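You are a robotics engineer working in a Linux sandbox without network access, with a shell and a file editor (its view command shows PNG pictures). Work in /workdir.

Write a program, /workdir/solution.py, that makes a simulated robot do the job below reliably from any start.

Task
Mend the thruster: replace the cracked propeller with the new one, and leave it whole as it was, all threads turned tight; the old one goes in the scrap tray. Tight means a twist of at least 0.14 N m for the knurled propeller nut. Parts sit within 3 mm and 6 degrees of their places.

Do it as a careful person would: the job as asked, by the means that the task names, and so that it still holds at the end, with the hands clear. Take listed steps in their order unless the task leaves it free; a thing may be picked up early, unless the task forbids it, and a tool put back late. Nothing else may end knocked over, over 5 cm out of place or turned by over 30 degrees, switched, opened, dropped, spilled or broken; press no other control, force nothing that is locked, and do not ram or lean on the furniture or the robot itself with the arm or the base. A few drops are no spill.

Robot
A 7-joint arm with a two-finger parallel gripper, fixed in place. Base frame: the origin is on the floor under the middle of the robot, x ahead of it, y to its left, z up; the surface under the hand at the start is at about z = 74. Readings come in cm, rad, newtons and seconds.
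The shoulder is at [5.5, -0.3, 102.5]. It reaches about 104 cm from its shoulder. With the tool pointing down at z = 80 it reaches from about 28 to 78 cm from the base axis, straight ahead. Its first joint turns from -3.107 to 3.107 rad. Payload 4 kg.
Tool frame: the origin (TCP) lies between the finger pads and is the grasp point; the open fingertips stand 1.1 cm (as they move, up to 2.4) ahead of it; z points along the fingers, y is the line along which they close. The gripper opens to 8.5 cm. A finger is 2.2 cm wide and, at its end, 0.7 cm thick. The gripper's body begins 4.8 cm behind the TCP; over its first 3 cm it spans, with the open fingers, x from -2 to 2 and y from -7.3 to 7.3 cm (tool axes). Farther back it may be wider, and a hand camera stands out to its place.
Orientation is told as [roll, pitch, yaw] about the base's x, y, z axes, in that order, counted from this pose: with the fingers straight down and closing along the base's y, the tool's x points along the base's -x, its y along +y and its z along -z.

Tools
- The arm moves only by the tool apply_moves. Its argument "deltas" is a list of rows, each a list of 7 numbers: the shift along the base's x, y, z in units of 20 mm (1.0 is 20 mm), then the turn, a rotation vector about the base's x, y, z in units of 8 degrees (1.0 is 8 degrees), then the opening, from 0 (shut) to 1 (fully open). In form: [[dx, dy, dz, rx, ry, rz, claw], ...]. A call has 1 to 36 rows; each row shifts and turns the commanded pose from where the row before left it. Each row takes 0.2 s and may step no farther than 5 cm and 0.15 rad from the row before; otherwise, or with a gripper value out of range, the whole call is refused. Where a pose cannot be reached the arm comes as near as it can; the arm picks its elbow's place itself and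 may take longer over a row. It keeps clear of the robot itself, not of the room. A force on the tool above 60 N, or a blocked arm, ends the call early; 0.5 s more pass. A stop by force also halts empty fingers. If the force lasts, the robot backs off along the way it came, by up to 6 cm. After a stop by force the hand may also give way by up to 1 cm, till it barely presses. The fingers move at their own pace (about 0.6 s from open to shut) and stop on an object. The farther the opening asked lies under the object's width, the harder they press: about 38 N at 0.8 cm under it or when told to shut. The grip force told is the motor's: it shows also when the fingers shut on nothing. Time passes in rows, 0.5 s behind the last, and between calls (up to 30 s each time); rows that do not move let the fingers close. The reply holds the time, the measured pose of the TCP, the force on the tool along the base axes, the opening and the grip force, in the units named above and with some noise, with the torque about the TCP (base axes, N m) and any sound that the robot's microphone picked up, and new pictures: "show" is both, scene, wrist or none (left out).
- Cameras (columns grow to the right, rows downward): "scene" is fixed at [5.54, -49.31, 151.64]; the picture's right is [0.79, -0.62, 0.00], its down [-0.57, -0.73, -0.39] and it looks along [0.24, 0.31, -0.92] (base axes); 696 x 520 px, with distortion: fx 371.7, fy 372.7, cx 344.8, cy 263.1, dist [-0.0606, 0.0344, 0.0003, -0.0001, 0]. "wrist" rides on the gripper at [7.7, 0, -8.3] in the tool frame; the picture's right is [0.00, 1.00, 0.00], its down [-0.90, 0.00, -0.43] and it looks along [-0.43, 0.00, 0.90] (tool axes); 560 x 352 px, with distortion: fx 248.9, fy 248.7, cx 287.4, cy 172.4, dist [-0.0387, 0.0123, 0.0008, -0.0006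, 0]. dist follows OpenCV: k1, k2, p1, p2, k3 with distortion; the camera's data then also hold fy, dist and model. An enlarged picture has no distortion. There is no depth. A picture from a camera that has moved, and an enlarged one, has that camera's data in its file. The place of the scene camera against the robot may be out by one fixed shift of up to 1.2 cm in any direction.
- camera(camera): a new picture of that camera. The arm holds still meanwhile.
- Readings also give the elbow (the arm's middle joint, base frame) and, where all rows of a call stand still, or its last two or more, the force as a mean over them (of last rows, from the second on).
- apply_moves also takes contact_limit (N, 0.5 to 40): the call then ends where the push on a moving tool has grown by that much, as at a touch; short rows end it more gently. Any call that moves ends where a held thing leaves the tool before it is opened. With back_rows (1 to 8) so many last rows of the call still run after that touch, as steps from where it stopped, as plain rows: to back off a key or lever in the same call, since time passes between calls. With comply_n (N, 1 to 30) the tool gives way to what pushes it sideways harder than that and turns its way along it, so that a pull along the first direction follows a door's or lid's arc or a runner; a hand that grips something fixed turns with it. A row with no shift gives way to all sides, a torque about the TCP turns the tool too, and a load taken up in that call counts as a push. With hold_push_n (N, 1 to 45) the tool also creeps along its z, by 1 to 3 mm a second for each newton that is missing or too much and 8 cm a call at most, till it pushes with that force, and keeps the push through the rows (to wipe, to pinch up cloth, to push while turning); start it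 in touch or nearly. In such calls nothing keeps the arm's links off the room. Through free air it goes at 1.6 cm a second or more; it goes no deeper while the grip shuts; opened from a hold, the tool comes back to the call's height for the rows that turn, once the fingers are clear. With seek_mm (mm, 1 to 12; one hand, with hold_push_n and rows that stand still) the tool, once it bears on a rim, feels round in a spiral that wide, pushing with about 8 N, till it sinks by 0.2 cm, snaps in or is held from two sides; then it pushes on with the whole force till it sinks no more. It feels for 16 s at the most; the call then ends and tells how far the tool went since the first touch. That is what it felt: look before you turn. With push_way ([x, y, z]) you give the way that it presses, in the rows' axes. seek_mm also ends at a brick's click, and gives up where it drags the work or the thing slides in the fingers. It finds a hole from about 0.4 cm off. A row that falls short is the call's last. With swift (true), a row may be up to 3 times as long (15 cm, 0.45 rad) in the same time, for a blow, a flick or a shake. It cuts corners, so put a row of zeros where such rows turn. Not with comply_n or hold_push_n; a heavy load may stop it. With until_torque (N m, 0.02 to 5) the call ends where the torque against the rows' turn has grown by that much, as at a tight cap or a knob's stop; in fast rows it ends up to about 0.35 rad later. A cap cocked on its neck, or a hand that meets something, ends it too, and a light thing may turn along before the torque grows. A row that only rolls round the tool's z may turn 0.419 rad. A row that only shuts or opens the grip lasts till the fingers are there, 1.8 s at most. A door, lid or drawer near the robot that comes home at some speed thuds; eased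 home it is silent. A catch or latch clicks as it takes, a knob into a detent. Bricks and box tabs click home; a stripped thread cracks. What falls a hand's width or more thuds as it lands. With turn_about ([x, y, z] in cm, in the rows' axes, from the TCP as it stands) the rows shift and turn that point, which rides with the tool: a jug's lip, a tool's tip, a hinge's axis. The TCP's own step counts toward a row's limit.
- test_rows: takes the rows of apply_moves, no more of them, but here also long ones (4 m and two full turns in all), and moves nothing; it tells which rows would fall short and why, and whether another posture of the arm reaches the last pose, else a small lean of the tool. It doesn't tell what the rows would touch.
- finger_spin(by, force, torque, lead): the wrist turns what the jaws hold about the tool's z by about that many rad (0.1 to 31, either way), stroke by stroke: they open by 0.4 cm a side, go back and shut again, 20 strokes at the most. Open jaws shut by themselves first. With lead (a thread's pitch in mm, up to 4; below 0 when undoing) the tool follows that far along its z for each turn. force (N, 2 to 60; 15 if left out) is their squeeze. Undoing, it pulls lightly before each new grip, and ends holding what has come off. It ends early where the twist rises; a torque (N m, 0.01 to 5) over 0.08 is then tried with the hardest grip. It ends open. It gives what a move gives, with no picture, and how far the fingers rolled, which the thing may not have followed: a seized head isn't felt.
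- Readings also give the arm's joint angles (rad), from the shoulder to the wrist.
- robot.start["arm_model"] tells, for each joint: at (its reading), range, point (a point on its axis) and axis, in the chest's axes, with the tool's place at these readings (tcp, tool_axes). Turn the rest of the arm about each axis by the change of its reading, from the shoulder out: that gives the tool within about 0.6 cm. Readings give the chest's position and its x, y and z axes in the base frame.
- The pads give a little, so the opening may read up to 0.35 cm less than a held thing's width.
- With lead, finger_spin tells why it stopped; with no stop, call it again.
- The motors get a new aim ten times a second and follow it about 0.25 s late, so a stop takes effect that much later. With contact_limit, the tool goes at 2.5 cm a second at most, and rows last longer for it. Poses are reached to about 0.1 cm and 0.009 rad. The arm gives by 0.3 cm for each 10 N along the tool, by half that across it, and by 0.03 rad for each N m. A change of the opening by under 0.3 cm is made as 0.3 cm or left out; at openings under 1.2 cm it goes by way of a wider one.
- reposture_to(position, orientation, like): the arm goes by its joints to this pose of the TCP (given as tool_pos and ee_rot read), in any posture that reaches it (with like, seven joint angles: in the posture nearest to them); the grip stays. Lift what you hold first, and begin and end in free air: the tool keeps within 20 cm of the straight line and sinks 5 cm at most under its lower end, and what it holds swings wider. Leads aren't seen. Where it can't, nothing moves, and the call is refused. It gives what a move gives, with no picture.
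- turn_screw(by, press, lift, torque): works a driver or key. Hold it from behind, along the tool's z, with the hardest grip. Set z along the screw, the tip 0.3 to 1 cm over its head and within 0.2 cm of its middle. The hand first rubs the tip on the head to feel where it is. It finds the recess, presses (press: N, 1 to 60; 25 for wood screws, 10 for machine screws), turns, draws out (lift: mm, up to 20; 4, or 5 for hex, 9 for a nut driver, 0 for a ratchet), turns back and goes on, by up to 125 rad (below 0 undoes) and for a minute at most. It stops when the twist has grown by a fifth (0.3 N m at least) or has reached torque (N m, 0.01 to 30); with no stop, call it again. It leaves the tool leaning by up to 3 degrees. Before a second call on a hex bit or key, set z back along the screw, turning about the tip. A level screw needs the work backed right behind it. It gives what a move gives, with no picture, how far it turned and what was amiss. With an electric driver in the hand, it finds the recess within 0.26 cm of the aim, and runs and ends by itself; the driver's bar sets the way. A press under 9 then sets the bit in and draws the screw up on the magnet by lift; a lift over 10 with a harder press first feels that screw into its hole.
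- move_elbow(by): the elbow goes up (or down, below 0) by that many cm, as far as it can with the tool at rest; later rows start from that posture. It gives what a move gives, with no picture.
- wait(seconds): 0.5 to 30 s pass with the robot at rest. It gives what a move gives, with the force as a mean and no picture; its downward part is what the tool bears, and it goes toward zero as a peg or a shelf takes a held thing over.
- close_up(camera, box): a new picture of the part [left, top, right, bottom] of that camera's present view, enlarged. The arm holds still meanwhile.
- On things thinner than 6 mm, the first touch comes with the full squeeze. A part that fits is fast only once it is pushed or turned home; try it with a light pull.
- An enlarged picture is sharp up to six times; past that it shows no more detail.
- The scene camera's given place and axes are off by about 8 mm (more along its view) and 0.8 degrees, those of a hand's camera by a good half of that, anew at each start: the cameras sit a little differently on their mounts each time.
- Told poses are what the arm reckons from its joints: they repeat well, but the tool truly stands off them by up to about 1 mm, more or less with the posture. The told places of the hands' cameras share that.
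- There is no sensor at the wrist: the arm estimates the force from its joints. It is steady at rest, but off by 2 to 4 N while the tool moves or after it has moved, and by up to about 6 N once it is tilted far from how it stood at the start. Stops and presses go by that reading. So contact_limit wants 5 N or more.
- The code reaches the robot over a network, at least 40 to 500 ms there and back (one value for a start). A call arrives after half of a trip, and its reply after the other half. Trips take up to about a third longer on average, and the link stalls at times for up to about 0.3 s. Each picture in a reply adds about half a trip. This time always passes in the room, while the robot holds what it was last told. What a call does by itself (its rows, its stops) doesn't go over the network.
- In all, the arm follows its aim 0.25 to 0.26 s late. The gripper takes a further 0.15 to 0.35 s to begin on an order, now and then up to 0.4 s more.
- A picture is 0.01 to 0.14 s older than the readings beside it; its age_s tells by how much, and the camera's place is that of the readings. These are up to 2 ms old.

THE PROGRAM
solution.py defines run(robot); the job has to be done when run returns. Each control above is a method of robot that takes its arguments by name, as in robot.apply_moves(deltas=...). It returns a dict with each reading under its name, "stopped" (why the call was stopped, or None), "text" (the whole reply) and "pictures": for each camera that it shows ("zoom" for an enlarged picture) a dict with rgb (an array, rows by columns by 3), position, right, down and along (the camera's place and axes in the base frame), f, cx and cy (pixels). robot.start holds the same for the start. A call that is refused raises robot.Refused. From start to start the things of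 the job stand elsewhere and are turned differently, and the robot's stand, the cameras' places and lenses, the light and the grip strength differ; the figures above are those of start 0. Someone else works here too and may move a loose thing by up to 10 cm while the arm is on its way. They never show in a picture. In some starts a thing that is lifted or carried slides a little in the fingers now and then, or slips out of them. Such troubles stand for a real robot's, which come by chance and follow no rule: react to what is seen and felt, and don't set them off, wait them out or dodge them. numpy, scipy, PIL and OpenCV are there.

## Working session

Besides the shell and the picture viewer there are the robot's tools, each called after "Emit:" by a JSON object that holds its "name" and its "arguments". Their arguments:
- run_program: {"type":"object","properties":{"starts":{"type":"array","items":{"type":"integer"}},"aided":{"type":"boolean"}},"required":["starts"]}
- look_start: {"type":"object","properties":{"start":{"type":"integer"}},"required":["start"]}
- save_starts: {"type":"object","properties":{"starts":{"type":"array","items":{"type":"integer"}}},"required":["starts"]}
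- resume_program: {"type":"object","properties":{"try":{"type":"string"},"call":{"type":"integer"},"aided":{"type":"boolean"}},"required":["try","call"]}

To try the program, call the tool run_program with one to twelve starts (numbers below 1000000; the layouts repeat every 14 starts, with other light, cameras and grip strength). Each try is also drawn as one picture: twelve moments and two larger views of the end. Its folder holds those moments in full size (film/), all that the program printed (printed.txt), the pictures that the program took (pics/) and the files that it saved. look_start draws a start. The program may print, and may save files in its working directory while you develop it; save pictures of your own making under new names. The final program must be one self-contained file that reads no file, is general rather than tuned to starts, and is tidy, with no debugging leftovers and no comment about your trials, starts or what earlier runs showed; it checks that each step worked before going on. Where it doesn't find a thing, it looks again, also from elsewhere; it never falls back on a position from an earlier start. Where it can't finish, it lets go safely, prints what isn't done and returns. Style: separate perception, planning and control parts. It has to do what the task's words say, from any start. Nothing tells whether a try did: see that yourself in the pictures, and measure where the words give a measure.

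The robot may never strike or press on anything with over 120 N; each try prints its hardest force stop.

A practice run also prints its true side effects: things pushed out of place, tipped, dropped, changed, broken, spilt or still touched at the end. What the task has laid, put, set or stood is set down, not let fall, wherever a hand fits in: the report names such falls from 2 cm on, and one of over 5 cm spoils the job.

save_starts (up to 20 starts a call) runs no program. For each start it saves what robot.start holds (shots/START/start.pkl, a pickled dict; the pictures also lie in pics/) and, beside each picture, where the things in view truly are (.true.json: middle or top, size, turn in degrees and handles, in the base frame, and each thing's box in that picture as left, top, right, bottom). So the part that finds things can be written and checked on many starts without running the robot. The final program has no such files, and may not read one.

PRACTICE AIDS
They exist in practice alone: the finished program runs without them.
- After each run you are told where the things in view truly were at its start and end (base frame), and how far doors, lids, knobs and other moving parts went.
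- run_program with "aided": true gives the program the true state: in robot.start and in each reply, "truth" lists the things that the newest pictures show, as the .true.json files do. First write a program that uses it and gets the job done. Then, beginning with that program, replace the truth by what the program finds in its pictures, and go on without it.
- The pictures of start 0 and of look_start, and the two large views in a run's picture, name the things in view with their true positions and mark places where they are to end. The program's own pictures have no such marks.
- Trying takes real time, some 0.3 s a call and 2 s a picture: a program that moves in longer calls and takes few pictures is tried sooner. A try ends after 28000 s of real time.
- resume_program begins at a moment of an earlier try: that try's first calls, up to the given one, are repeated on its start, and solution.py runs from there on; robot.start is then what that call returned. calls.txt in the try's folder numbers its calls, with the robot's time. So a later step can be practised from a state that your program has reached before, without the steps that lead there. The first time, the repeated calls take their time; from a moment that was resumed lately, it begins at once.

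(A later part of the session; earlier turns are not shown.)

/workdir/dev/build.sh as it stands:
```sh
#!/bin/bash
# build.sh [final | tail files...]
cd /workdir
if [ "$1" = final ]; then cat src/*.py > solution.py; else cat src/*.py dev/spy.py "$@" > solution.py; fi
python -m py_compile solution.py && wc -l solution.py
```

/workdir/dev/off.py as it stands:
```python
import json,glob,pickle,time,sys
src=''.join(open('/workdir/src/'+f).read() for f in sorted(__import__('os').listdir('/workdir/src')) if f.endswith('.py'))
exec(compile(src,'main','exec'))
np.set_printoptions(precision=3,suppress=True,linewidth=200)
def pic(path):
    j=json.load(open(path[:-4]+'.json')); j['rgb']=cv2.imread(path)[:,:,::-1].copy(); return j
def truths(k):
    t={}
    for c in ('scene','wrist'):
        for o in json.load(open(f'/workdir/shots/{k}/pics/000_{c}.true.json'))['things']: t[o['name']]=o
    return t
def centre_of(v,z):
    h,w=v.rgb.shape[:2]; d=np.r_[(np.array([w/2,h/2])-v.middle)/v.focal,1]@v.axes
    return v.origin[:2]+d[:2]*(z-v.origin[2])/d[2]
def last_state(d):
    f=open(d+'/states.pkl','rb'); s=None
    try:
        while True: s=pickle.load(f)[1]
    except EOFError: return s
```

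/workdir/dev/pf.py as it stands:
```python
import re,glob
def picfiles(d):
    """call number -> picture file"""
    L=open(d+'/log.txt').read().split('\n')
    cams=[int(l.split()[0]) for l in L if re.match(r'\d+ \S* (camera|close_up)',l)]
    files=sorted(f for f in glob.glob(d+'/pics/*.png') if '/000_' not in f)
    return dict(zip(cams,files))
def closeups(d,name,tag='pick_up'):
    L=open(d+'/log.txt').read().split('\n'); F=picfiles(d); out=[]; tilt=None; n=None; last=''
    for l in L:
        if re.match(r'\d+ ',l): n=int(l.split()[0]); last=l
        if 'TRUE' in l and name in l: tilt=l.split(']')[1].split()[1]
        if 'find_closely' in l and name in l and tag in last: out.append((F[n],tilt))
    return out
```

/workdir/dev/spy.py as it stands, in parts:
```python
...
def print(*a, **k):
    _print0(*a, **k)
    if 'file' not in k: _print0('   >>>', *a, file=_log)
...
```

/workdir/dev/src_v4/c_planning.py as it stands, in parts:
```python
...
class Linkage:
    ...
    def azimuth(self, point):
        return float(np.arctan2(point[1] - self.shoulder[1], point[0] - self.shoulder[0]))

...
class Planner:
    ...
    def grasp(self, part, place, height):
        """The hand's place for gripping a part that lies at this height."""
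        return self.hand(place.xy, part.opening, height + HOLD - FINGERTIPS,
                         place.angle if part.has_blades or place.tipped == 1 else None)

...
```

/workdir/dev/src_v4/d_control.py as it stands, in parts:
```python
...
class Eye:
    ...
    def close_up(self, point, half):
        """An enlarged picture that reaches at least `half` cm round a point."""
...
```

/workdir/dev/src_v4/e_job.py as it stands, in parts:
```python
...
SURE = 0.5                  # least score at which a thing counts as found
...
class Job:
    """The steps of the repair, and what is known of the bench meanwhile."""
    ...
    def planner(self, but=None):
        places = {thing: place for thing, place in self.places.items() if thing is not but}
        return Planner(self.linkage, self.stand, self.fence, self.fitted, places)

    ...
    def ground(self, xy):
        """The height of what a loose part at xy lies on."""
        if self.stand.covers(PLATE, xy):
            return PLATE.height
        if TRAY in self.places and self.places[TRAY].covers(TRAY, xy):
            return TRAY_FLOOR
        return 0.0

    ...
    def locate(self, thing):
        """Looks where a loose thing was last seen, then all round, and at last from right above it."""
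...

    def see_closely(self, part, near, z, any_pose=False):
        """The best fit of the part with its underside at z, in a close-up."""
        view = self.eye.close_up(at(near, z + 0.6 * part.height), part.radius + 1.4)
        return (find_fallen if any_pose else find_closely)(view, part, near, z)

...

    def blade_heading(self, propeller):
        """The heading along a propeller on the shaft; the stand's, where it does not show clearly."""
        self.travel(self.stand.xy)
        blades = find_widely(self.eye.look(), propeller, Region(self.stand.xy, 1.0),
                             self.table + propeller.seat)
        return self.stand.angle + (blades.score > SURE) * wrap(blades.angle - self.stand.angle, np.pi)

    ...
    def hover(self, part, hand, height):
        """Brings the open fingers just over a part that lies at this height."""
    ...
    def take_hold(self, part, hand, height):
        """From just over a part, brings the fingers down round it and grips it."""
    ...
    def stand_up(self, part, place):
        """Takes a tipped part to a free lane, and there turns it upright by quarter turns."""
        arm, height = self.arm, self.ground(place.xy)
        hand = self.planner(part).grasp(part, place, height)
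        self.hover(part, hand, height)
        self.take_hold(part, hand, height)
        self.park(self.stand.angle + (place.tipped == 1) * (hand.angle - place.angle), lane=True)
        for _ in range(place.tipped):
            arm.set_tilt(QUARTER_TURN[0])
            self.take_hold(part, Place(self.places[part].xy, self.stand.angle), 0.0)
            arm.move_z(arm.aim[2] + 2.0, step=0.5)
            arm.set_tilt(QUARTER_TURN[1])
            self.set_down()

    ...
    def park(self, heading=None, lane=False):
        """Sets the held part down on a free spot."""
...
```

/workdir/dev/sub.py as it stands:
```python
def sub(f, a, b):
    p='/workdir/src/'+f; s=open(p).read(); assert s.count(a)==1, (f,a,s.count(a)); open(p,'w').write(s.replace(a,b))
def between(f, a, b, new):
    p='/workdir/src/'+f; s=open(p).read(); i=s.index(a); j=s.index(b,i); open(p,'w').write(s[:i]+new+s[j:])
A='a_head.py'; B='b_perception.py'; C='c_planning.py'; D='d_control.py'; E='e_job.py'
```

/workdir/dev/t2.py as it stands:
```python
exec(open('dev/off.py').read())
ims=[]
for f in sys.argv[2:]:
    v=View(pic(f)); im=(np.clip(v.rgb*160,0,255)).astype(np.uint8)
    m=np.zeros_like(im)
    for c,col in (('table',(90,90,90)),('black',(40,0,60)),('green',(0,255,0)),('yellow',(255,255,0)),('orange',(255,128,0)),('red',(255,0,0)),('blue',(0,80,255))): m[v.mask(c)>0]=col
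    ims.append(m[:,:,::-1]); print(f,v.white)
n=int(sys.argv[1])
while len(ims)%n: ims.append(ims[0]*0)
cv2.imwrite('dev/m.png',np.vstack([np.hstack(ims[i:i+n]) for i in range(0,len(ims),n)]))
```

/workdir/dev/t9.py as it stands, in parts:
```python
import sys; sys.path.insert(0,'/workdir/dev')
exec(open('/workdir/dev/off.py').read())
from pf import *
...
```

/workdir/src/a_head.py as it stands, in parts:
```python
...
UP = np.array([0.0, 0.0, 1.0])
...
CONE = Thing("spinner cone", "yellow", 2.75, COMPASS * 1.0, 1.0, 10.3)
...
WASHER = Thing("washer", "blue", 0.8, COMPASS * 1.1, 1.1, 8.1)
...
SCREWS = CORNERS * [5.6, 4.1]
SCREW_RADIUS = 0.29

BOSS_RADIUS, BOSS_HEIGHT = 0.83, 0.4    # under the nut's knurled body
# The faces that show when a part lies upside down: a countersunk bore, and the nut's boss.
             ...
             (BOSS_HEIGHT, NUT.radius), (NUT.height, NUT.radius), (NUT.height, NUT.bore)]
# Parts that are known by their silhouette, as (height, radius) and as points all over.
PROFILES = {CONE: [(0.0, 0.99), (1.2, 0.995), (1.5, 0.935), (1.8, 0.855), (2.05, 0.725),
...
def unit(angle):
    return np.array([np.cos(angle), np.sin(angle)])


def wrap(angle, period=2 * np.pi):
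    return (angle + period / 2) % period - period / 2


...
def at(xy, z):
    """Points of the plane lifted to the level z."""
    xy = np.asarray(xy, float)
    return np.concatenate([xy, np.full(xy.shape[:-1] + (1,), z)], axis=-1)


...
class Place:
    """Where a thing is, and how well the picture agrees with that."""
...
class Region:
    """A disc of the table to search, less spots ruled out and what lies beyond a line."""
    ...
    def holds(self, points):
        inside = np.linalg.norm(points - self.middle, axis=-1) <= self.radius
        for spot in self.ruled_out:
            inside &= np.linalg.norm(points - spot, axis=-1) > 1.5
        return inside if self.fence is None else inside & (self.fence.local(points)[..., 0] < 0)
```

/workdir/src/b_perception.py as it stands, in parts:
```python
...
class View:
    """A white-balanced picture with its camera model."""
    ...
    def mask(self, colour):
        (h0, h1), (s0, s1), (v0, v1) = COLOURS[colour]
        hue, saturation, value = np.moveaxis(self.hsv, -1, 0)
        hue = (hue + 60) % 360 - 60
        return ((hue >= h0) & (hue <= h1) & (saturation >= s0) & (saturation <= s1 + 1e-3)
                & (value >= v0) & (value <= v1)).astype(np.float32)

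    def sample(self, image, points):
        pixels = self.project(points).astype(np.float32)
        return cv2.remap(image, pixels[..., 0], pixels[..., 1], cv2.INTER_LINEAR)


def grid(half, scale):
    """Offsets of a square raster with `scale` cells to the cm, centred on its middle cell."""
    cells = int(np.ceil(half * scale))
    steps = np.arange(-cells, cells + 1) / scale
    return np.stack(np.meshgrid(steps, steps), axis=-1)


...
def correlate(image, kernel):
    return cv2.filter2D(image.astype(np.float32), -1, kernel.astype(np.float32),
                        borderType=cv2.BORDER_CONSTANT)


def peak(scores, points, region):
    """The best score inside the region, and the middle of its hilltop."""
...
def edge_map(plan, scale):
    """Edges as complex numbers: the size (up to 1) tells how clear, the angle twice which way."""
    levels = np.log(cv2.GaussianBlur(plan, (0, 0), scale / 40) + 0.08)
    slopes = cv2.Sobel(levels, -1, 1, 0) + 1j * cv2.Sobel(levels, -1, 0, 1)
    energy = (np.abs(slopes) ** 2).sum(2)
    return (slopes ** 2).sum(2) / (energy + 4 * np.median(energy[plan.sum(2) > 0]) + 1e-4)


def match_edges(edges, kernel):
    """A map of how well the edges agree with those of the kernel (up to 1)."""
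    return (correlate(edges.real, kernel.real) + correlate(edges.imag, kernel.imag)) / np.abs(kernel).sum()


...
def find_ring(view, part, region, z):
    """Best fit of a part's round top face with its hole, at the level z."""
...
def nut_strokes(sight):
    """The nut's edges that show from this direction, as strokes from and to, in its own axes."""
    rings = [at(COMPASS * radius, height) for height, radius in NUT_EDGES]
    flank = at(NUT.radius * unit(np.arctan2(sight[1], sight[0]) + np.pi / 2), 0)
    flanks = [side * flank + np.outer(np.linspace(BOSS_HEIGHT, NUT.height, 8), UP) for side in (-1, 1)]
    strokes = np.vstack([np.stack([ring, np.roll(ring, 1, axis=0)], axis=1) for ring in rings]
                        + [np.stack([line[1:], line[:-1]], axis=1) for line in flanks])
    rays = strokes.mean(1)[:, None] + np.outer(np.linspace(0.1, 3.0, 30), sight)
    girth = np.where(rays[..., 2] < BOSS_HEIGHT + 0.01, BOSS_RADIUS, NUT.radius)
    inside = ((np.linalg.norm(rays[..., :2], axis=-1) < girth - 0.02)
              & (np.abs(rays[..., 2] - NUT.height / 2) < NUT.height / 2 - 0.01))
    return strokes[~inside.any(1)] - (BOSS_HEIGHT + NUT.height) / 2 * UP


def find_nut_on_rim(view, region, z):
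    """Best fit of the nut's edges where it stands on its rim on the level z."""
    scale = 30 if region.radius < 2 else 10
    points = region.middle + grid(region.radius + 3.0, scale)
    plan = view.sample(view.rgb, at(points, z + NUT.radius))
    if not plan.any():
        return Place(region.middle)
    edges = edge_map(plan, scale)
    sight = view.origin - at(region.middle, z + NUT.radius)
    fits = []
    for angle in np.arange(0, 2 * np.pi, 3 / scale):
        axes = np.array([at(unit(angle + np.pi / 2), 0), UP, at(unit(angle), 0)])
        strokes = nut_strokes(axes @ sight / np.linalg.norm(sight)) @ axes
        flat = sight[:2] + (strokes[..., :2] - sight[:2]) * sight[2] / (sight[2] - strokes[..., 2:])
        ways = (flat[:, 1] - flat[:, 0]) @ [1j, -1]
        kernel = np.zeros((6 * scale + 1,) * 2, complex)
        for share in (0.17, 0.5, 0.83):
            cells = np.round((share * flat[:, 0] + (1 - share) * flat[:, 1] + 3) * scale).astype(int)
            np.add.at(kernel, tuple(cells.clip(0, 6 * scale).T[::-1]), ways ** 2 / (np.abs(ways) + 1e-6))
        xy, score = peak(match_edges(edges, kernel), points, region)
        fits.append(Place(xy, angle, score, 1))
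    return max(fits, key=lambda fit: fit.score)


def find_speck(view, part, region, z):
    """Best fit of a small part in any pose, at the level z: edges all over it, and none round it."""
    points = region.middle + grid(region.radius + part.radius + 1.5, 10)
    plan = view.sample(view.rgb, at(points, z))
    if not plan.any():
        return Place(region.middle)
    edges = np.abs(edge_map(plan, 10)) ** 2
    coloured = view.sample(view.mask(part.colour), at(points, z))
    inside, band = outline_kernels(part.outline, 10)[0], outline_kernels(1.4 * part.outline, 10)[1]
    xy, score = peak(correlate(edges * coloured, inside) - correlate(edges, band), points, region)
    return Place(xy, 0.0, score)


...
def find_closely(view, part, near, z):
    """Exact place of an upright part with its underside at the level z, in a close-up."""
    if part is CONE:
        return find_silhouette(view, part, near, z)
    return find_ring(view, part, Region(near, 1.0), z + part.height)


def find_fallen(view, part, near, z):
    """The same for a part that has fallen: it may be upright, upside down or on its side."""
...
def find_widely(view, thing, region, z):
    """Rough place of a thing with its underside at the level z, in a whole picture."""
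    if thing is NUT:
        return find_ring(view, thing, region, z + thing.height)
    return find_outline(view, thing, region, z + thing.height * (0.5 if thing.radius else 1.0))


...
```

```bash
cd /workdir; cat > /tmp/t4.py <<'P'
exec(open('/workdir/dev/off.py').read()); exec(open('/workdir/dev/pf.py').read())
import re
data=[]
for s in (2,5,12,13):
    d=f'/workdir/runs/033_start{s}'; F=picfiles(d); st=last_state(d); L=open(d+'/log.txt').read().split('\n')
    true=None; k=0
    for l in L:
        if 'TRUE knurled' in l: true=np.array(eval(l[l.index('['):l.index(']')+1]))
        if re.match(r'\d+ close_up<tip',l):
            k+=1
            if k>1 and k%4==0: data.append((View(pic(F[int(l.split()[0])]),st['white'],st['mount']),true,st['stand'][1]+np.pi))
src2=open('/workdir/src/b_perception.py').read().replace('for angle in np.arange(0, 2 * np.pi, 3 / scale):','for angle in ANG:')
exec(src2)
N0=NUT
for R,bh,br,H in [(1.4,.4,.83,1.3),(1.36,.4,.83,1.3),(1.43,.4,.83,1.3),(1.4,.33,.83,1.3),(1.4,.47,.83,1.3),(1.4,.4,.87,1.3),(1.4,.4,.9,1.3),(1.4,.4,.83,1.24),(1.4,.4,.83,1.36)]:
    NUT=replace(N0,radius=R,height=H); BOSS_HEIGHT=bh; BOSS_RADIUS=br
    NUT_EDGES=[(0,.41),(0,br),(bh,br),(bh,R),(H,R),(H,.33)]
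    sc=[]
    for v,t,a in data:
        ANG=[a]; sc.append(find_nut_on_rim(v,Region(t[:2],1.0),74).score)
    print(R,bh,br,H,round(np.mean(sc),3),round(min(sc),3))
P
python /tmp/t4.py
```

```text
1.4 0.4 0.83 1.3 0.669 0.568
1.36 0.4 0.83 1.3 0.71 0.595
1.43 0.4 0.83 1.3 0.613 0.516
1.4 0.33 0.83 1.3 0.605 0.452
1.4 0.47 0.83 1.3 0.659 0.534
1.4 0.4 0.87 1.3 0.666 0.565
1.4 0.4 0.9 1.3 0.655 0.549
1.4 0.4 0.83 1.24 0.678 0.541
1.4 0.4 0.83 1.36 0.599 0.445
```

```bash
cd /workdir; python - <<'P'
import sys; sys.path.insert(0,'dev')
from sub import *
sub(B,'''    if thing is NUT:
        return find_ring(view, thing, region, z + thing.height)
''','''    if thing is NUT:
        fits = [find(view, thing, region, z + thing.height) for find in (find_ring, find_speck)]
        return max(fits, key=lambda fit: fit.score)
''')
sub(B,'''    xy, score = peak(correlate(edges * coloured, inside) - correlate(edges, band), points, region)
    return Place(xy, 0.0, score)
''','''    xy, score = peak(correlate(edges * coloured, inside) - correlate(edges, band), points, region)
    return Place(xy, 0.0, 1.3 * score)
''')
between(A,'BOSS_RADIUS, BOSS_HEIGHT','# Parts that are known','''# The nut's knurled body, the boss under it, and its round edges as (height, radius).
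KNURL_RADIUS, BOSS_RADIUS, BOSS_HEIGHT = 1.36, 0.83, 0.42
NUT_EDGES = [(0.0, COUNTERSINK), (0.0, BOSS_RADIUS), (BOSS_HEIGHT, BOSS_RADIUS),
             (BOSS_HEIGHT, KNURL_RADIUS), (NUT.height, KNURL_RADIUS), (NUT.height, NUT.bore)]
# The faces that show when a part lies upside down.
UNDERSIDES = {NUT: replace(NUT, radius=BOSS_RADIUS, bore=COUNTERSINK),
              WASHER: replace(WASHER, bore=COUNTERSINK)}
''')
sub(A,'''SCREW_RADIUS = 0.29
''','''SCREW_RADIUS = 0.29
COUNTERSINK = 0.41          # radius of the hole in the underside of the nut and the washer
''')
sub(B,'flank = at(NUT.radius * unit','flank = at(KNURL_RADIUS * unit')
sub(B,'BOSS_RADIUS, NUT.radius)','BOSS_RADIUS, KNURL_RADIUS)')
sub(B,'plan = view.sample(view.rgb, at(points, z + NUT.radius))','plan = view.sample(view.rgb, at(points, z + KNURL_RADIUS))')
sub(B,'at(region.middle, z + NUT.radius)','at(region.middle, z + KNURL_RADIUS)')
sub(B,'''    scale = 30 if region.radius < 2 else 10
    points = region.middle + grid(region.radius + 3.0, scale)
''','''    scale, half = 30, 3.0
    points = region.middle + grid(region.radius + half, scale)
''')
sub(B,'np.arange(0, 2 * np.pi, 3 / scale)','np.arange(0, 2 * np.pi, 0.1)')
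sub(B,'''        kernel = np.zeros((6 * scale + 1,) * 2, complex)
        for share in (0.17, 0.5, 0.83):
            cells = np.round((share * flat[:, 0] + (1 - share) * flat[:, 1] + 3) * scale).astype(int)
            np.add.at(kernel, tuple(cells.clip(0, 6 * scale).T[::-1]), ways ** 2 / (np.abs(ways) + 1e-6))
        xy, score = peak(match_edges(edges, kernel), points, region)
''','''        xy, score = peak(match_edges(edges, stroke_kernel(flat, half, scale)), points, region)
''')
sub(B,'''        ways = (flat[:, 1] - flat[:, 0]) @ [1j, -1]
''','')
sub(B,'''def find_nut_on_rim(''','''def stroke_kernel(strokes, half, scale):
    """Short strokes of the plane, drawn in the manner of an edge map."""
    kernel = np.zeros(grid(half, scale).shape[:2], complex)
    across = (strokes[:, 1] - strokes[:, 0]) @ [1j, -1]
    for share in (0.17, 0.5, 0.83):
        cells = np.round((share * strokes[:, 0] + (1 - share) * strokes[:, 1] + half) * scale)
        columns, rows = cells.astype(int).clip(0, len(kernel) - 1).T
        np.add.at(kernel, (rows, columns), across ** 2 / (np.abs(across) + 1e-6))
    return kernel


def find_nut_on_rim(''')
P
sed -n '/^def nut_strokes/,/^def find_screws/p' src/b_perception.py; python /tmp/t2.py 5 | cut -c1-130 | head -12; dev/lg.sh runs/033_start5 360 470 200 | grep -v "travel\|settle\|set_opening" | head -90
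```

```text
def nut_strokes(sight):
    """The nut's edges that show from this direction, as strokes from and to, in its own axes."""
    rings = [at(COMPASS * radius, height) for height, radius in NUT_EDGES]
    flank = at(KNURL_RADIUS * unit(np.arctan2(sight[1], sight[0]) + np.pi / 2), 0)
    flanks = [side * flank + np.outer(np.linspace(BOSS_HEIGHT, NUT.height, 8), UP) for side in (-1, 1)]
    strokes = np.vstack([np.stack([ring, np.roll(ring, 1, axis=0)], axis=1) for ring in rings]
                        + [np.stack([line[1:], line[:-1]], axis=1) for line in flanks])
    rays = strokes.mean(1)[:, None] + np.outer(np.linspace(0.1, 3.0, 30), sight)
    girth = np.where(rays[..., 2] < BOSS_HEIGHT + 0.01, BOSS_RADIUS, KNURL_RADIUS)
    inside = ((np.linalg.norm(rays[..., :2], axis=-1) < girth - 0.02)
              & (np.abs(rays[..., 2] - NUT.height / 2) < NUT.height / 2 - 0.01))
    return strokes[~inside.any(1)] - (BOSS_HEIGHT + NUT.height) / 2 * UP


def stroke_kernel(strokes, half, scale):
    """Short strokes of the plane, drawn in the manner of an edge map."""
    kernel = np.zeros(grid(half, scale).shape[:2], complex)
    across = (strokes[:, 1] - strokes[:, 0]) @ [1j, -1]
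    for share in (0.17, 0.5, 0.83):
        cells = np.round((share * strokes[:, 0] + (1 - share) * strokes[:, 1] + half) * scale)
        columns, rows = cells.astype(int).clip(0, len(kernel) - 1).T
        np.add.at(kernel, (rows, columns), across ** 2 / (np.abs(across) + 1e-6))
    return kernel


def find_nut_on_rim(view, region, z):
    """Best fit of the nut's edges where it stands on its rim on the level z."""
    scale, half = 30, 3.0
    points = region.middle + grid(region.radius + half, scale)
    plan = view.sample(view.rgb, at(points, z + KNURL_RADIUS))
    if not plan.any():
        return Place(region.middle)
    edges = edge_map(plan, scale)
    sight = view.origin - at(region.middle, z + KNURL_RADIUS)
    fits = []
    for angle in np.arange(0, 2 * np.pi, 0.1):
        axes = np.array([at(unit(angle + np.pi / 2), 0), UP, at(unit(angle), 0)])
        strokes = nut_strokes(axes @ sight / np.linalg.norm(sight)) @ axes
        flat = sight[:2] + (strokes[..., :2] - sight[:2]) * sight[2] / (sight[2] - strokes[..., 2:])
        xy, score = peak(match_edges(edges, stroke_kernel(flat, half, scale)), points, region)
        fits.append(Place(xy, angle, score, 1))
    return max(fits, key=lambda fit: fit.score)


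def find_speck(view, part, region, z):
    """Best fit of a small part in any pose, at the level z: edges all over it, and none round it."""
    points = region.middle + grid(region.radius + part.radius + 1.5, 10)
    plan = view.sample(view.rgb, at(points, z))
    if not plan.any():
        return Place(region.middle)
    edges = np.abs(edge_map(plan, 10)) ** 2
    coloured = view.sample(view.mask(part.colour), at(points, z))
    inside, band = outline_kernels(part.outline, 10)[0], outline_kernels(1.4 * part.outline, 10)[1]
    xy, score = peak(correlate(edges * coloured, inside) - correlate(edges, band), points, region)
    return Place(xy, 0.0, 1.3 * score)


def find_screws(view, stand, z):
== 5 [  8.  -35.8  75.3] stand 0.0014578698107566273

W speck 0.73/0.3 next 0.30 ring 0.73/0.4 | Z 0.64 d0.28 a3.10 ring 0.51 
W speck 0.75/0.2 next 0.26 ring 0.76/0.2 | Z 0.64 d0.27 a-0.00 ring 0.39 | Z 0.59 d0.25 a-3.08 ring 0.35 
W speck 0.69/0.5 next 0.28 ring 0.69/0.5 | Z 0.53 d0.31 a3.10 ring 0.43 
W speck 0.57/0.4 next 0.22 ring 0.57/0.5 | Z 0.57 d0.30 a3.10 ring 0.42 | Z 0.68 d0.27 a-3.08 ring 0.28 
W speck 0.83/0.7 next 0.40 ring 0.83/0.7 | Z 0.68 d0.33 a3.10 ring 0.34 
W speck 0.80/0.5 next 0.30 ring 0.80/0.5 | Z 0.59 d0.31 a3.10 ring 0.41 | Z 0.59 d0.31 a3.10 ring 0.30 
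W speck 0.88/0.6 next 0.33 ring 0.88/0.6 | Z 0.61 d0.27 a3.10 ring 0.50 
W speck 0.81/0.4 next 0.42 ring 0.82/0.4 | Z 0.65 d0.26 a3.10 ring 0.47 | Z 0.62 d0.31 a3.10 ring 0.28 
W speck 0.76/0.5 next 0.68 ring 0.83/5.2 | Z 0.67 d0.26 a3.10 ring 0.33 
W speck 0.81/0.4 next 0.27 ring 0.81/0.4 | Z 0.78 d0.34 a-3.08 ring 0.36 | Z 0.74 d0.27 a-3.08 ring 0.30 
362 look<look_over<sight camera 
 find_widely ['propeller nut'] ([ 15.018, -45.268]), angle=0.0, score=0.475, tipped=0)
363 close_up<see_closely<see_loose close_up {'box': [236, 101, 329, 160]}
 find_closely ['propeller nut'] ([ 15.101, -45.327]), angle=0.0, score=0.331, tipped=0)
 find_closely ['propeller nut'] ([ 15.037, -45.175]), angle=0.0, score=0.340, tipped=0)
 find_fallen ['propeller nut'] ([ 15.231, -45.404]), angle=(5.600), score=0.603, tipped=1)
366 move<hover<pick_up {'cl': 8.0} t 754.3 [15.29, -45.36, 79.65] [-0.003, -0.002, 2.461] F [0.6, -0.3, 0.4] w 3.84 j -0.391 0.349 
 hover ['propeller nut'] None
367 close_up<see_closely<see_loose close_up {'box': [213, 145, 358, 237]}
 find_closely ['propeller nut'] ([ 15.091, -45.403]), angle=0.0, score=0.357, tipped=0)
 find_closely ['propeller nut'] ([ 15.344, -45.51 ]), angle=0.0, score=0.225, tipped=0)
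 find_fallen ['propeller nut'] ([ 15.198, -45.504]), angle=(5.600), score=0.623, tipped=1)
371 move<hover<stand_up {'cl': 8.0} t 764.7 [15.26, -45.48, 79.71] [-0.002, -0.002, 2.459] F [2.2, 0.3, 0.0] w 3.84 j -0.375 0.361 
 hover ['propeller nut'] None
376 move<take_hold<stand_up {'cl': 6.0} t 771.0 [15.17, -45.46, 76.52] [-0.002, -0.002, 2.461] F [0.5, 1.7, 1.1] w 3.84 j -0.353 0.33 
378 move<park<stand_up t 773.8 [15.21, -45.48, 78.52] [-0.002, -0.002, 2.461] F [1.9, 2.5, 1.2] w 2.59 j -0.372 0.347 
381 look<free_spot<park camera 
 TRUE knurled propeller nut [15.1, -45.4, 89.8] 89.0 90 rel [-0.07 0.05 -1.11]
 free_spot [] [ 12.386 -38.804]
384 move<feel_down<set_down {'cl': 7.0} t 784.0 [12.35, -38.82, 77.55] [0.002, 0.0, -3.141] F [0.2, 0.3, 1.0] w 2.59 j -0.485 0.846 
385 move<feel_down<set_down {'cl': 5.0} t 786.8 [12.42, -38.81, 76.42] [0.002, 0.0, -3.14] F [-0.4, 0.9, 2.5] w 2.59 j -0.459 0.827 TOUCH11 
387 move<let_go<set_down t 789.6 [12.37, -38.78, 79.01] [0.003, 0.0, 3.141] F [0.0, -0.8, 0.1] w 3.55 j -0.508 0.871 
388 move<set_tilt<stand_up t 790.6 [12.32, -38.88, 78.91] [-0.002, -0.252, -3.136] F [0.8, -0.3, 1.1] w 3.55 j -0.34 0.642 
391 move<take_hold<stand_up {'cl': 6.0} t 794.8 [13.0, -38.79, 76.76] [-0.002, -0.252, -3.135] F [2.1, 0.0, 2.2] w 3.55 j -0.307 0.595 
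393 move<stand_up<pick_up t 797.7 [13.01, -38.78, 78.74] [-0.002, -0.252, -3.135] F [0.7, 2.5, -0.9] w 2.59 j -0.332 0.634 
394 move<set_tilt<stand_up t 800.7 [12.95, -38.81, 78.72] [0.009, 1.203, -3.135] F [3.5, 1.3, 3.2] w 2.59 j -1.143 1.808 
395 move<feel_down<set_down {'cl': 7.0} t 802.1 [12.98, -38.82, 77.51] [0.009, 1.199, -3.135] F [2.6, 2.5, 3.6] w 2.59 j -1.127 1.82 
396 move<feel_down<set_down {'cl': 5.0} t 805.8 [12.94, -38.83, 75.87] [0.008, 1.198, -3.135] F [1.6, 1.8, 3.2] w 2.59 j -1.108 1.84 TOUCH14 
398 move<let_go<set_down t 808.6 [12.99, -38.78, 78.36] [0.007, 1.198, -3.135] F [2.1, 2.6, 1.8] w 3.6 j -1.136 1.812 
403 look<look_over<sight camera 
 TRUE knurled propeller nut [14.2, -38.9, 74.6] 113.0 0 rel [ -0.99 -0.11 -19.38]
 find_widely ['propeller nut'] ([ 14.11 , -38.878]), angle=0.0, score=0.969, tipped=0)
404 close_up<see_closely<see_loose close_up {'box': [239, 108, 332, 167]}
 find_closely ['propeller nut'] ([ 14.129, -38.872]), angle=0.0, score=0.933, tipped=0)
 find_closely ['propeller nut'] ([ 15.05, -38.72]), angle=0.0, score=0.229, tipped=0)
 find_fallen ['propeller nut'] ([ 14.129, -38.872]), angle=0.0, score=0.933, tipped=0)
407 move<hover<pick_up {'cl': 8.0} t 824.4 [14.1, -38.83, 79.73] [0.0, 0.0, 3.142] F [-0.3, 0.1, 0.6] w 3.79 j -0.684 0.703 
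 hover ['propeller nut'] None
408 close_up<see_closely<see_loose close_up {'box': [213, 144, 358, 235]}
 find_closely ['propeller nut'] ([ 14.148, -38.892]), angle=0.0, score=0.711, tipped=0)
 find_closely ['propeller nut'] ([ 15.028, -39.128]), angle=0.0, score=0.172, tipped=0)
 find_fallen ['propeller nut'] ([ 14.148, -38.892]), angle=0.0, score=0.711, tipped=0)
413 move<take_hold<pick_up {'cl': 6.0} t 830.8 [14.23, -38.88, 76.56] [0.0, 0.0, 3.14] F [0.5, -0.3, 0.5] w 3.79 j -0.623 0.635 
415 move<pick_up t 833.6 [14.09, -38.87, 78.58] [0.0, 0.0, 3.14] F [0.7, -0.3, -0.3] w 2.59 j -0.665 0.675 
418 close_up<see_closely<put_on close_up {'box': [198, 166, 372, 276]}
 TRUE knurled propeller nut [10.0, -58.8, 93.0] 112.0 3 rel [ 0.14 -0.08 2.06]
 find_closely ['propeller nut'] ([ 9.772, -58.431]), angle=0.0, score=0.097, tipped=0)
 >>> The propeller nut: it sits badly in the fingers; looking again
419 look<free_spot<park camera 
 free_spot [] [ 15.886 -48.304]
422 move<feel_down<set_down {'cl': 7.0} t 845.2 [15.96, -48.23, 77.58] [0.0, 0.0, 3.14] F [1.5, 0.5, 1.8] w 2.57 j -0.672 0.789 
423 move<feel_down<set_down {'cl': 5.0} t 848.5 [15.96, -48.23, 76.13] [0.0, 0.0, 3.14] F [-1.5, 0.5, 1.7] w 2.57 j -0.649 0.777 TOUCH14 
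425 move<let_go<set_down t 852.0 [15.89, -48.28, 78.64] [0.0, 0.0, 3.14] F [-0.3, 1.2, 0.0] w 3.43 j -0.677 0.806 
429 look<look_over<sight camera 
 TRUE knurled propeller nut [15.9, -48.6, 74.6] 113.0 0 rel [ -0.12 -0.45 -19.37]
 find_widely ['propeller nut'] ([ 15.821, -48.647]), angle=0.0, score=0.968, tipped=0)
430 close_up<see_closely<see_loose close_up {'box': [242, 101, 335, 159]}
 find_closely ['propeller nut'] ([ 15.84 , -48.636]), angle=0.0, score=0.919, tipped=0)
 find_closely ['propeller nut'] ([ 16.582, -49.228]), angle=0.0, score=0.227, tipped=0)
 find_fallen ['propeller nut'] ([ 15.84 , -48.636]), angle=0.0, score=0.919, tipped=0)
433 move<hover<pick_up {'cl': 8.0} t 865.2 [15.87, -48.57, 79.65] [0.0, 0.0, 3.14] F [0.7, 1.3, 1.2] w 3.84 j -0.691 0.82 
 hover ['propeller nut'] None
434 close_up<see_closely<see_loose close_up {'box': [213, 146, 358, 237]}
 find_closely ['propeller nut'] ([ 15.816, -48.662]), angle=0.0, score=0.666, tipped=0)
 find_closely ['propeller nut'] ([ 15.831, -48.661]), angle=0.0, score=0.213, tipped=0)
 find_fallen ['propeller nut'] ([ 15.816, -48.662]), angle=0.0, score=0.666, tipped=0)
439 move<take_hold<pick_up {'cl': 6.0} t 872.9 [15.8, -48.62, 76.48] [0.0, 0.0, 3.142] F [0.8, 0.2, 2.9] w 3.84 j -0.646 0.798 
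441 move<pick_up t 875.9 [15.75, -48.63, 78.54] [0.0, 0.0, 3.14] F [0.6, -0.2, -0.8] w 2.59 j -0.667 0.82 
444 close_up<see_closely<put_on close_up {'box': [197, 168, 372, 278]}
 TRUE knurled propeller nut [10.0, -58.8, 89.1] 113.0 1 rel [ 0.1 0.01 -1.82]
 find_closely ['propeller nut'] ([ 9.868, -58.805]), angle=0.0, score=0.515, tipped=0)
447 move<feel_down<put_on {'cl': 9.0} t 884.0 [9.93, -58.79, 86.88] [0.0, 0.0, 3.14] F [1.9, 1.6, 1.7] w 2.57 j -0.733 1.121 
448 move<feel_down<put_on {'cl': 7.0} t 886.9 [9.91, -58.81, 85.97] [0.0, 0.0, 3.14] F [1.1, 0.8, 1.4] w 2.57 j -0.724 1.117 TOUCH11 
450 move<face_nut<fit_nut t 888.9 [9.92, -58.82, 86.07] [0.0, 0.0, 3.14] F [1.4, 0.6, 1.1] w 3.77 j -0.724 1.119 
452 move<fit_nut {'cl': 5.0} t 891.4 [9.91, -58.81, 86.09] [0.0, 0.0, 3.14] F [1.3, 0.7, 1.7] w 2.59 j -0.723 1.119 TOUCH4 
453 spin<screw_down<fit_nut {'by': 12.566, 'force': 15, 'torque': 0.3, 'lead': 1.0} t 940.4 [9.91, -58.81, 85.94] [0.003, 0.004, -0.005] F [2.5, -0.5, 0.7] w 3.89 j 0.524 -1.361 fingers rolled: 12.566
454 move<face_nut<screw_down t 946.0 [9.98, -58.81, 85.92] [-0.002, 0.002, -3.138] F [-0.2, -0.9, 0.3] w 3.89 j -0.248 1.374 
455 spin<screw_down<fit_nut {'by': 12.566, 'force': 15, 'torque': 0.3, 'lead': 1.0} t 995.2 [10.03, -58.8, 85.82] [0.003, -0.004, -0.004] F [0.3, 0.1, -0.5] w 3.89 j 0.606 -1.312 fingers rolled: 12.56
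456 move<face_nut<screw_down t 1000.8 [9.99, -58.83, 85.55] [0.004, 0.003, 3.14] F [1.1, -0.5, -0.1] w 3.89 j -0.143 1.426 
457 spin<screw_down<fit_nut {'by': 12.566, 'force': 15, 'torque': 0.3, 'lead': 1.0} t 1057.8 [9.96, -58.75, 85.42] [0.0, 0.002, 0.684] F [1.0, 0.0, -0.8] w 3.91 j 0.471 -0.693 the twist at the wrist r
458 move<face_nut<screw_down t 1062.2 [10.01, -58.74, 85.42] [0.004, -0.002, -3.14] F [2.0, -0.3, 1.9] w 3.91 j -0.122 1.435 
459 spin<screw_down<fit_nut {'by': 12.566, 'force': 15, 'torque': 0.3, 'lead': 1.0} t 1074.0 [9.99, -58.78, 85.31] [0.0, 0.003, 3.101] F [0.1, 0.2, 1.6] w 3.89 j -0.112 1.405 the twist at the wrist ro
461 move<let_go<fit_nut t 1076.8 [9.98, -58.79, 87.81] [0.0, 0.003, 3.101] F [0.3, 1.7, 0.3] w 4.87 j -0.113 1.408 
464 close_up<see_closely<check_seated close_up {'box': [221, 134, 348, 214]}
 TRUE knurled propeller nut [10.0, -58.8, 83.6] 112.0 0 rel [ 0.12 0.02 -7.4 ]
 find_closely ['propeller nut'] ([ 9.886, -58.796]), angle=0.0, score=0.587, tipped=0)
 >>> Done: tighten the nut
467 look<look_over<sight camera 
 find_widely ['spinner cone'] ([ 9.553, -47.855]), angle=0.0, score=0.882, tipped=0)
468 close_up<see_closely<see_loose close_up {'box': [238, 101, 331, 159]}
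```

```bash
cd /workdir; python - <<'P'
import sys; sys.path.insert(0,'dev')
from sub import *
between(E,'    def see_closely(self','    def blade_heading','''    def close_view(self, part, near, z):
        return self.eye.close_up(at(near, z + 0.6 * part.height), part.radius + 1.4)

    def see_closely(self, part, near, z):
        """The best fit of the upright part with its underside at z, in a close-up."""
        return find_closely(self.close_view(part, near, z), part, near, z)

    def see_loose(self, part, near):
        """The same for a loose part; in any pose, where it need not stand as it was left."""
        z = self.table + self.ground(near)
        view = self.close_view(part, near, z)
        place = find_closely(view, part, near, z)
        return find_fallen(view, part, near, z) if part in self.fallen or place.score < SURE else place

''')
sub(E,'''        arm, height = self.arm, self.ground(place.xy)
        hand = self.planner(part).grasp(part, place, height)
''','''        arm, height = self.arm, self.ground(place.xy)
        self.fallen.add(part)
        hand = self.planner(part).grasp(part, place, height)
''')
sub(B,'''    edges = edge_map(plan, scale)
    sight = view.origin''','''    edges = edge_map(plan, scale)
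    coloured = cv2.blur(view.sample(view.mask(NUT.colour), at(points, z + KNURL_RADIUS)), (scale, scale))
    sight = view.origin''')
sub(B,'''        xy, score = peak(match_edges(edges, stroke_kernel(flat, half, scale)), points, region)
''','''        scores = match_edges(edges, stroke_kernel(flat, half, scale)) * np.minimum(2 * coloured, 1)
        xy, score = peak(scores, points, region)
''')
sub(B,'''    xy, score = peak(correlate(edges * coloured, inside) - correlate(edges, band), points, region)
''','''    xy, score = peak(correlate(edges * coloured, inside) - correlate(edges, band), points, region)
    # No part is edges throughout, so the score is scaled up to compare with others.
''')
P
cat > /tmp/t5.py <<'P'
exec(open('/workdir/dev/off.py').read()); exec(open('/workdir/dev/pf.py').read())
import re
# nut-on-rim scores on close-ups of other things / empty places
for d in ['/workdir/runs/030_start3','/workdir/runs/030_start7','/workdir/runs/024_start105']:
    F=picfiles(d); st=last_state(d); L=open(d+'/log.txt').read().split('\n'); out=[]; n=None; last=''; done=set(); cnt={}
    for l in L:
        if re.match(r'\d+ ',l): n=int(l.split()[0]); last=l
        m=re.search(r"find_closely \['([a-z ]+)'\].*score=([\d.]+)",l)
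        if m and 'close_up' in last and ('see_loose' in last or 'pick_up' in last) and n not in done:
            done.add(n); key=(m.group(1),float(m.group(2))>0.5); cnt[key]=cnt.get(key,0)+1
            if cnt[key]>4: continue
            v=View(pic(F[n]),st['white'],st['mount']); near=centre_of(v,74.8)
            out.append(f"{n}:{m.group(1).split()[-1][:4]}{float(m.group(2)):.2f}>{find_nut_on_rim(v,Region(near,1.8),74).score:.2f}")
    print(d[-12:],' '.join(out))
P
python /tmp/t5.py & python /tmp/t2.py 2 | grep -o "Z [0-9.]* d[0-9.]* a[-0-9.]*" | tr '\n' ';'; wait
```

```text
Z 0.72 d0.20 a-3.10;Z 0.74 d0.22 a-3.10;Z 0.69 d0.23 a-3.10;Z 0.59 d0.25 a-3.10;Z 0.63 d0.22 a-3.10;Z 0.74 d0.22 a-3.10;Z 0.65 d0.23 a-3.10;Z 0.62 d0.24 a-3.10;Z 0.68 d0.19 a-3.10;Z 0.73 d0.26 a-3.10;Z 0.65 d0.25 a-3.10;Z 0.64 d0.26 a-3.10;Z 0.71 d0.26 a-3.10;Z 0.78 d0.23 a0.00;Z 0.61 d0.62 a3.08;Z 0.69 d0.26 a-3.10;Z 0.73 d0.26 a-3.10;Z 0.63 d0.27 a-3.10;Z 0.64 d0.25 a-3.10;Z 0.75 d0.25 a-3.10;Z 0.63 d0.32 a-3.10;Z 0.62 d0.23 a-3.10;Z 0.74 d0.26 a-3.10;Z 0.61 d0.29 a3.08;Z 0.79 d0.25 a-3.10;Z 0.70 d0.24 a-3.10;Z 0.71 d0.26 a-3.10;s/030_start3 47:cone1.00>0.32 51:cone1.00>0.35 99:nut0.69>0.45 103:nut0.81>0.44 107:nut0.11>0.33 112:nut0.66>0.53 116:nut0.78>0.41 255:prop0.88>0.62 275:prop0.89>0.57 305:prop0.88>0.55 332:wash0.95>0.34 336:wash0.91>0.51 362:wash0.25>0.60 363:wash0.48>0.49 367:wash0.77>0.44 381:wash0.88>0.40 454:wash0.48>0.35 596:cone1.00>0.43 600:cone1.00>0.38
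s/030_start7 133:prop0.85>0.50 158:wash0.95>0.33 162:wash0.90>0.48 177:wash0.45>0.31 181:wash0.38>0.49 185:wash0.38>0.50 224:wash0.92>0.38 228:wash0.90>0.52 301:nut0.91>0.49 305:nut0.87>0.46 318:nut0.84>0.46 322:nut0.83>0.48 416:cone1.00>0.42 420:cone1.00>0.40 458:cone0.25>0.48 462:cone0.23>0.49 466:cone0.27>0.43 509:cone1.00>0.41 513:cone0.00>0.41 518:cone1.00>0.36
024_start105 131:prop0.86>0.56 158:wash0.89>0.51 181:nut0.83>0.41 215:nut0.88>0.46 257:cone1.00>0.36
```

```bash
cd /workdir; cat > /tmp/t6.py <<'P'
exec(open('/workdir/dev/off.py').read()); exec(open('/workdir/dev/pf.py').read())
import re,os
def variants(view, region, z):
    scale, half = 30, 3.0
    points = region.middle + grid(region.radius + half, scale)
    plan = view.sample(view.rgb, at(points, z + KNURL_RADIUS))
    edges = edge_map(plan, scale)
    m=view.sample(view.mask(NUT.colour), at(points, z + KNURL_RADIUS))
    c1=np.minimum(2*cv2.blur(m,(30,30)),1); c2=cv2.blur(m,(54,54))
    sight = view.origin - at(region.middle, z + KNURL_RADIUS); best=np.zeros(4); ins=region.holds(points); ang=np.zeros(4)
    for angle in np.arange(0, 2 * np.pi, 0.1):
        axes = np.array([at(unit(angle + np.pi / 2), 0), UP, at(unit(angle), 0)])
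        own=nut_strokes(axes @ sight / np.linalg.norm(sight)); strokes = own @ axes
        flat = sight[:2] + (strokes[..., :2] - sight[:2]) * sight[2] / (sight[2] - strokes[..., 2:])
        boss=np.linalg.norm(own[:,0,:2],axis=1)<1; top=own[:,0,2]>0.3
        g=[np.maximum(match_edges(edges, stroke_kernel(flat[k], half, scale)),0) for k in (boss,~boss&top,~boss&~top) if k.sum()>2]
        a=match_edges(edges, stroke_kernel(flat, half, scale)); gm=np.prod(g,axis=0)**(1/len(g))
        for i,s in enumerate((a*c1,a*c2**2,gm*c1,gm*c2**2)):
            if s[ins].max()>best[i]: best[i]=s[ins].max(); ang[i]=angle
    return best,ang
out=[]
if sys.argv[1]=='pos':
  for s in (2,5,12,13):
    d=f'/workdir/runs/033_start{s}'; F=picfiles(d); st=last_state(d); L=open(d+'/log.txt').read().split('\n'); k=0
    for l in L:
        if 'TRUE knurled' in l: true=np.array(eval(l[l.index('['):l.index(']')+1]))
        if re.match(r'\d+ close_up<tip',l):
            k+=1
            if k>1 and k%2==0:
                b,a=variants(View(pic(F[int(l.split()[0])]),st['white'],st['mount']),Region(true[:2]+.3,1.8),74); out.append(np.r_[b,np.abs(wrap(a-st['stand'][1]-np.pi))>0.3])
  out=np.array(out); print('pos',len(out),'min',out[:,:4].min(0),'p10',np.percentile(out[:,:4],10,axis=0),'med',np.median(out[:,:4],0),'wrong',out[:,4:].sum(0))
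else:
  for d in ['/workdir/runs/030_start3','/workdir/runs/030_start7','/workdir/runs/024_start105']:
    F=picfiles(d); st=last_state(d); L=open(d+'/log.txt').read().split('\n'); n=None; last=''; done=set(); cnt={}
    for l in L:
        if re.match(r'\d+ ',l): n=int(l.split()[0]); last=l
        m=re.search(r"find_closely \['([a-z ]+)'\].*score=([\d.]+)",l)
        if m and 'close_up' in last and ('see_loose' in last or 'pick_up' in last) and n not in done:
            done.add(n); key=(m.group(1),float(m.group(2))>0.5); cnt[key]=cnt.get(key,0)+1
            if cnt[key]>4 or 'nut' in key[0]: continue
            v=View(pic(F[n]),st['white'],st['mount']); out.append(variants(v,Region(centre_of(v,74.8),1.8),74)[0])
  out=np.array(out); print('neg',len(out),'max',out.max(0),'p90',np.percentile(out,90,axis=0))
P
export OMP_NUM_THREADS=1; python /tmp/t6.py pos & python /tmp/t6.py neg; wait
```

```text
neg 33 max [0.621 0.428 0.597 0.299] p90 [0.56  0.349 0.553 0.27 ]
pos 52 min [0.556 0.516 0.537 0.505] p10 [0.622 0.588 0.616 0.585] med [0.719 0.681 0.707 0.686] wrong [4. 4. 5. 5.]
```

```bash
cd /workdir; python - <<'P'
import sys; sys.path.insert(0,'dev')
from sub import *
sub(B,'''    coloured = cv2.blur(view.sample(view.mask(NUT.colour), at(points, z + KNURL_RADIUS)), (scale, scale))
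''','''    coloured = cv2.blur(view.sample(view.mask(NUT.colour), level), (round(1.8 * scale),) * 2)
''')
sub(B,'''    plan = view.sample(view.rgb, at(points, z + KNURL_RADIUS))
''','''    level = at(points, z + KNURL_RADIUS)
    plan = view.sample(view.rgb, level)
''')
sub(B,'* np.minimum(2 * coloured, 1)\n        xy, score = peak(scores, points, region)\n        fits.append(Place(xy, angle, score, 1))','* coloured ** 2\n        xy, score = peak(scores, points, region)\n        fits.append(Place(xy, angle, score, 1))')
P
cat > dev/x_slip.py <<'P'

# parts are left tipped without the program knowing
def _steps(self):
    def tip():
        arm = self.arm; rng = np.random.default_rng(int(abs(self.stand.xy[0]) * 1000))
        for part in (NUT, CONE):
            p = self.locate(part)
            self.stand_up(part, replace(p, tipped=1, angle=self.stand.angle))
            p = self.locate(part); print('tipped', p)
            if p.tipped == 1:
                hand = self.planner(part).grasp(part, p, 0.0); self.hover(part, hand, 0.0); self.take_hold(part, hand, 0.0)
                self.park(self.linkage.azimuth(p.xy) + rng.uniform(-2.5, 2.5))
            self.fallen.discard(part)
    s = _steps0(self)
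    return s[:4] + [('tip', tip)] + s[4:]
_steps0 = Job.steps
Job.steps = _steps
P
dev/build.sh dev/x_slip.py
```

```text
1520 solution.py
```

Emit:
{"name": "run_program", "arguments": {"starts": [8,10,17], "aided": true}}

```text
start 8: the program ran to its end; ended at 1329 s after 468 calls; force stops 0; side effects: none; picture: runs/034_start8/film.png
truly, at the start (base frame, cm): new propeller middle [43.8, -30.8, 74.5], turned -117.0 degrees; blue clamp washer middle [34.5, -55.7, 82.5], turned -135.0 degrees; knurled propeller nut middle [34.5, -55.7, 83.6], turned -135.0 degrees; yellow spinner cone middle [34.5, -55.7, 85.6], turned -135.0 degrees; cracked propeller middle [34.5, -55.7, 81.5], turned -135.0 degrees; scrap tray top [17.2, -72.5, 74.4], turned -41.0 degrees; blue rubber damper middle [5.9, -74.5, 75.3], turned -135.0 degrees; scrap tray middle [17.2, -72.5, 75.2], turned -41.0 degrees
truly, at the end (base frame, cm): new propeller middle [34.5, -55.8, 81.5], turned -135.0 degrees; blue clamp washer middle [34.5, -55.8, 82.5], turned -135.0 degrees; knurled propeller nut middle [34.5, -55.7, 83.6], turned 23.0 degrees; yellow spinner cone middle [34.5, -55.7, 85.6], turned 22.0 degrees; cracked propeller middle [17.0, -72.7, 74.9], turned -40.0 degrees; scrap tray top [17.2, -72.5, 74.4], turned -41.0 degrees; scrap tray middle [17.2, -72.5, 75.2], turned -41.0 degrees; thruster leaflet middle [57.4, -66.2, 87.3], turned -150.0 degrees; blue rubber damper middle [5.9, -74.5, 75.3], turned -135.0 degrees; blue rubber damper middle [10.1, -78.7, 75.3], turned -135.0 degrees
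truly, parts that move: teal mailer right inner wall turns from 90 (shut) to 0 (open) degrees: 0 at the start, 0 to 0 on the way, 0 at the end; teal mailer right wall top turns from 90 (shut) to 0 (open) degrees: 0 at the start, 0 to 0 on the way, 0 at the end; teal mailer right front ear turns from 90 (shut) to 0 (open) degrees: -0 at the start, -0 to -0 on the way, -0 at the end; teal mailer right outer wall turns from 90 (shut) to 0 (open) degrees: -0 at the start, -0 to -0 on the way, -0 at the end; teal mailer right back ear turns from 90 (shut) to 0 (open) degrees: 0 at the start, 0 to 0 on the way, 0 at the end
Done: find the thruster
Done: take the cone off
Done: unscrew the nut
Done: take the washer off
tipped Place(xy=array([ 16.691, -44.848]), angle=np.float64(0.8), score=0.7054846863238704, tipped=1)
tipped Place(xy=array([ 16.232, -45.845]), angle=np.float64(0.6666791132174641), score=1.0, tipped=1)
Done: tip
Done: scrap the cracked propeller
Done: fit the new propeller
Done: put the washer back
Done: tighten the nut
Done: put the cone back

start 10: the program ran to its end; ended at 1126 s after 457 calls; force stops 0; side effects: none; picture: runs/034_start10/film.png
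truly, at the start (base frame, cm): new propeller middle [42.0, -42.0, 74.5], turned -103.0 degrees; blue clamp washer middle [34.5, -55.7, 82.5], turned -135.0 degrees; knurled propeller nut middle [34.5, -55.7, 83.6], turned -135.0 degrees; yellow spinner cone middle [34.5, -55.7, 85.6], turned -135.0 degrees; cracked propeller middle [34.5, -55.7, 81.5], turned -135.0 degrees; scrap tray top [21.8, -73.9, 74.4], turned -51.0 degrees
truly, at the end (base frame, cm): new propeller middle [34.6, -55.7, 81.5], turned -135.0 degrees; blue clamp washer middle [34.5, -55.8, 82.5], turned -135.0 degrees; knurled propeller nut middle [34.5, -55.7, 83.6], turned 23.0 degrees; yellow spinner cone middle [34.5, -55.7, 85.6], turned 22.0 degrees; cracked propeller middle [21.8, -73.9, 74.9], turned -51.0 degrees; scrap tray top [21.8, -73.9, 74.4], turned -51.0 degrees; scrap tray middle [21.8, -73.9, 75.2], turned -51.0 degrees; thruster leaflet middle [54.6, -64.2, 87.3], turned -132.0 degrees; blue rubber damper middle [5.9, -74.5, 75.3], turned -135.0 degrees; blue rubber damper middle [10.1, -78.7, 75.3], turned -135.0 degrees
truly, parts that move: teal mailer right inner wall turns from 90 (shut) to 0 (open) degrees: 0 at the start, 0 to 0 on the way, 0 at the end
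Done: find the thruster
Done: take the cone off
Done: unscrew the nut
Done: take the washer off
tipped Place(xy=array([ 22.339, -41.433]), angle=np.float64(0.8), score=0.6970403194675885, tipped=1)
tipped Place(xy=array([ 21.782, -36.021]), angle=np.float64(0.6569377590424472), score=1.0, tipped=1)
Done: tip
Done: scrap the cracked propeller
Done: fit the new propeller
Done: put the washer back
Done: tighten the nut
Done: put the cone back

start 17: the program ran to its end; ended at 1556 s after 562 calls; force stops 0; side effects: none; picture: runs/034_start17/film.png
truly, at the start (base frame, cm): new propeller middle [75.4, -16.1, 74.5], turned 87.0 degrees; blue clamp washer middle [68.8, -20.0, 82.5], turned -90.0 degrees; knurled propeller nut middle [68.8, -20.0, 83.6], turned -90.0 degrees; yellow spinner cone middle [68.8, -20.0, 85.6], turned -90.0 degrees; cracked propeller middle [68.8, -20.0, 81.5], turned -90.0 degrees; scrap tray top [63.6, -34.5, 74.4], turned -17.0 degrees; address label middle [73.0, 25.0, 81.5], turned -90.0 degrees
truly, at the end (base frame, cm): new propeller middle [68.8, -20.0, 81.5], turned 90.0 degrees; blue clamp washer middle [68.9, -20.0, 82.5], turned -90.0 degrees; knurled propeller nut middle [68.8, -20.0, 83.6], turned 23.0 degrees; yellow spinner cone middle [68.8, -20.0, 85.6], turned 59.0 degrees; cracked propeller middle [63.6, -34.7, 74.9], turned -17.0 degrees; scrap tray top [63.6, -34.5, 74.4], turned -17.0 degrees; scrap tray middle [63.6, -34.5, 75.2], turned -17.0 degrees; blue rubber damper middle [61.8, -53.5, 75.3], turned -90.0 degrees; blue rubber damper middle [67.8, -53.5, 75.3], turned -90.0 degrees; thruster leaflet middle [96.9, -20.4, 87.3], turned -86.0 degrees
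Done: find the thruster
Done: take the cone off
Done: unscrew the nut
Done: take the washer off
tipped Place(xy=array([ 55.102, -16.436]), angle=np.float64(1.6), score=0.7051110202686298, tipped=1)
tipped Place(xy=array([ 48.524, -19.775]), angle=np.float64(1.4635637237936214), score=1.0, tipped=1)
Done: tip
Done: scrap the cracked propeller
Done: fit the new propeller
Done: put the washer back
Done: tighten the nut
Done: put the cone back
```

```bash
cd /workdir; dev/build.sh final; rm -rf dev/src_v5; cp -r src dev/src_v5; awk 'length>110' solution.py; grep -c "DEV ONLY" solution.py
```

```text
1429 solution.py
0
```

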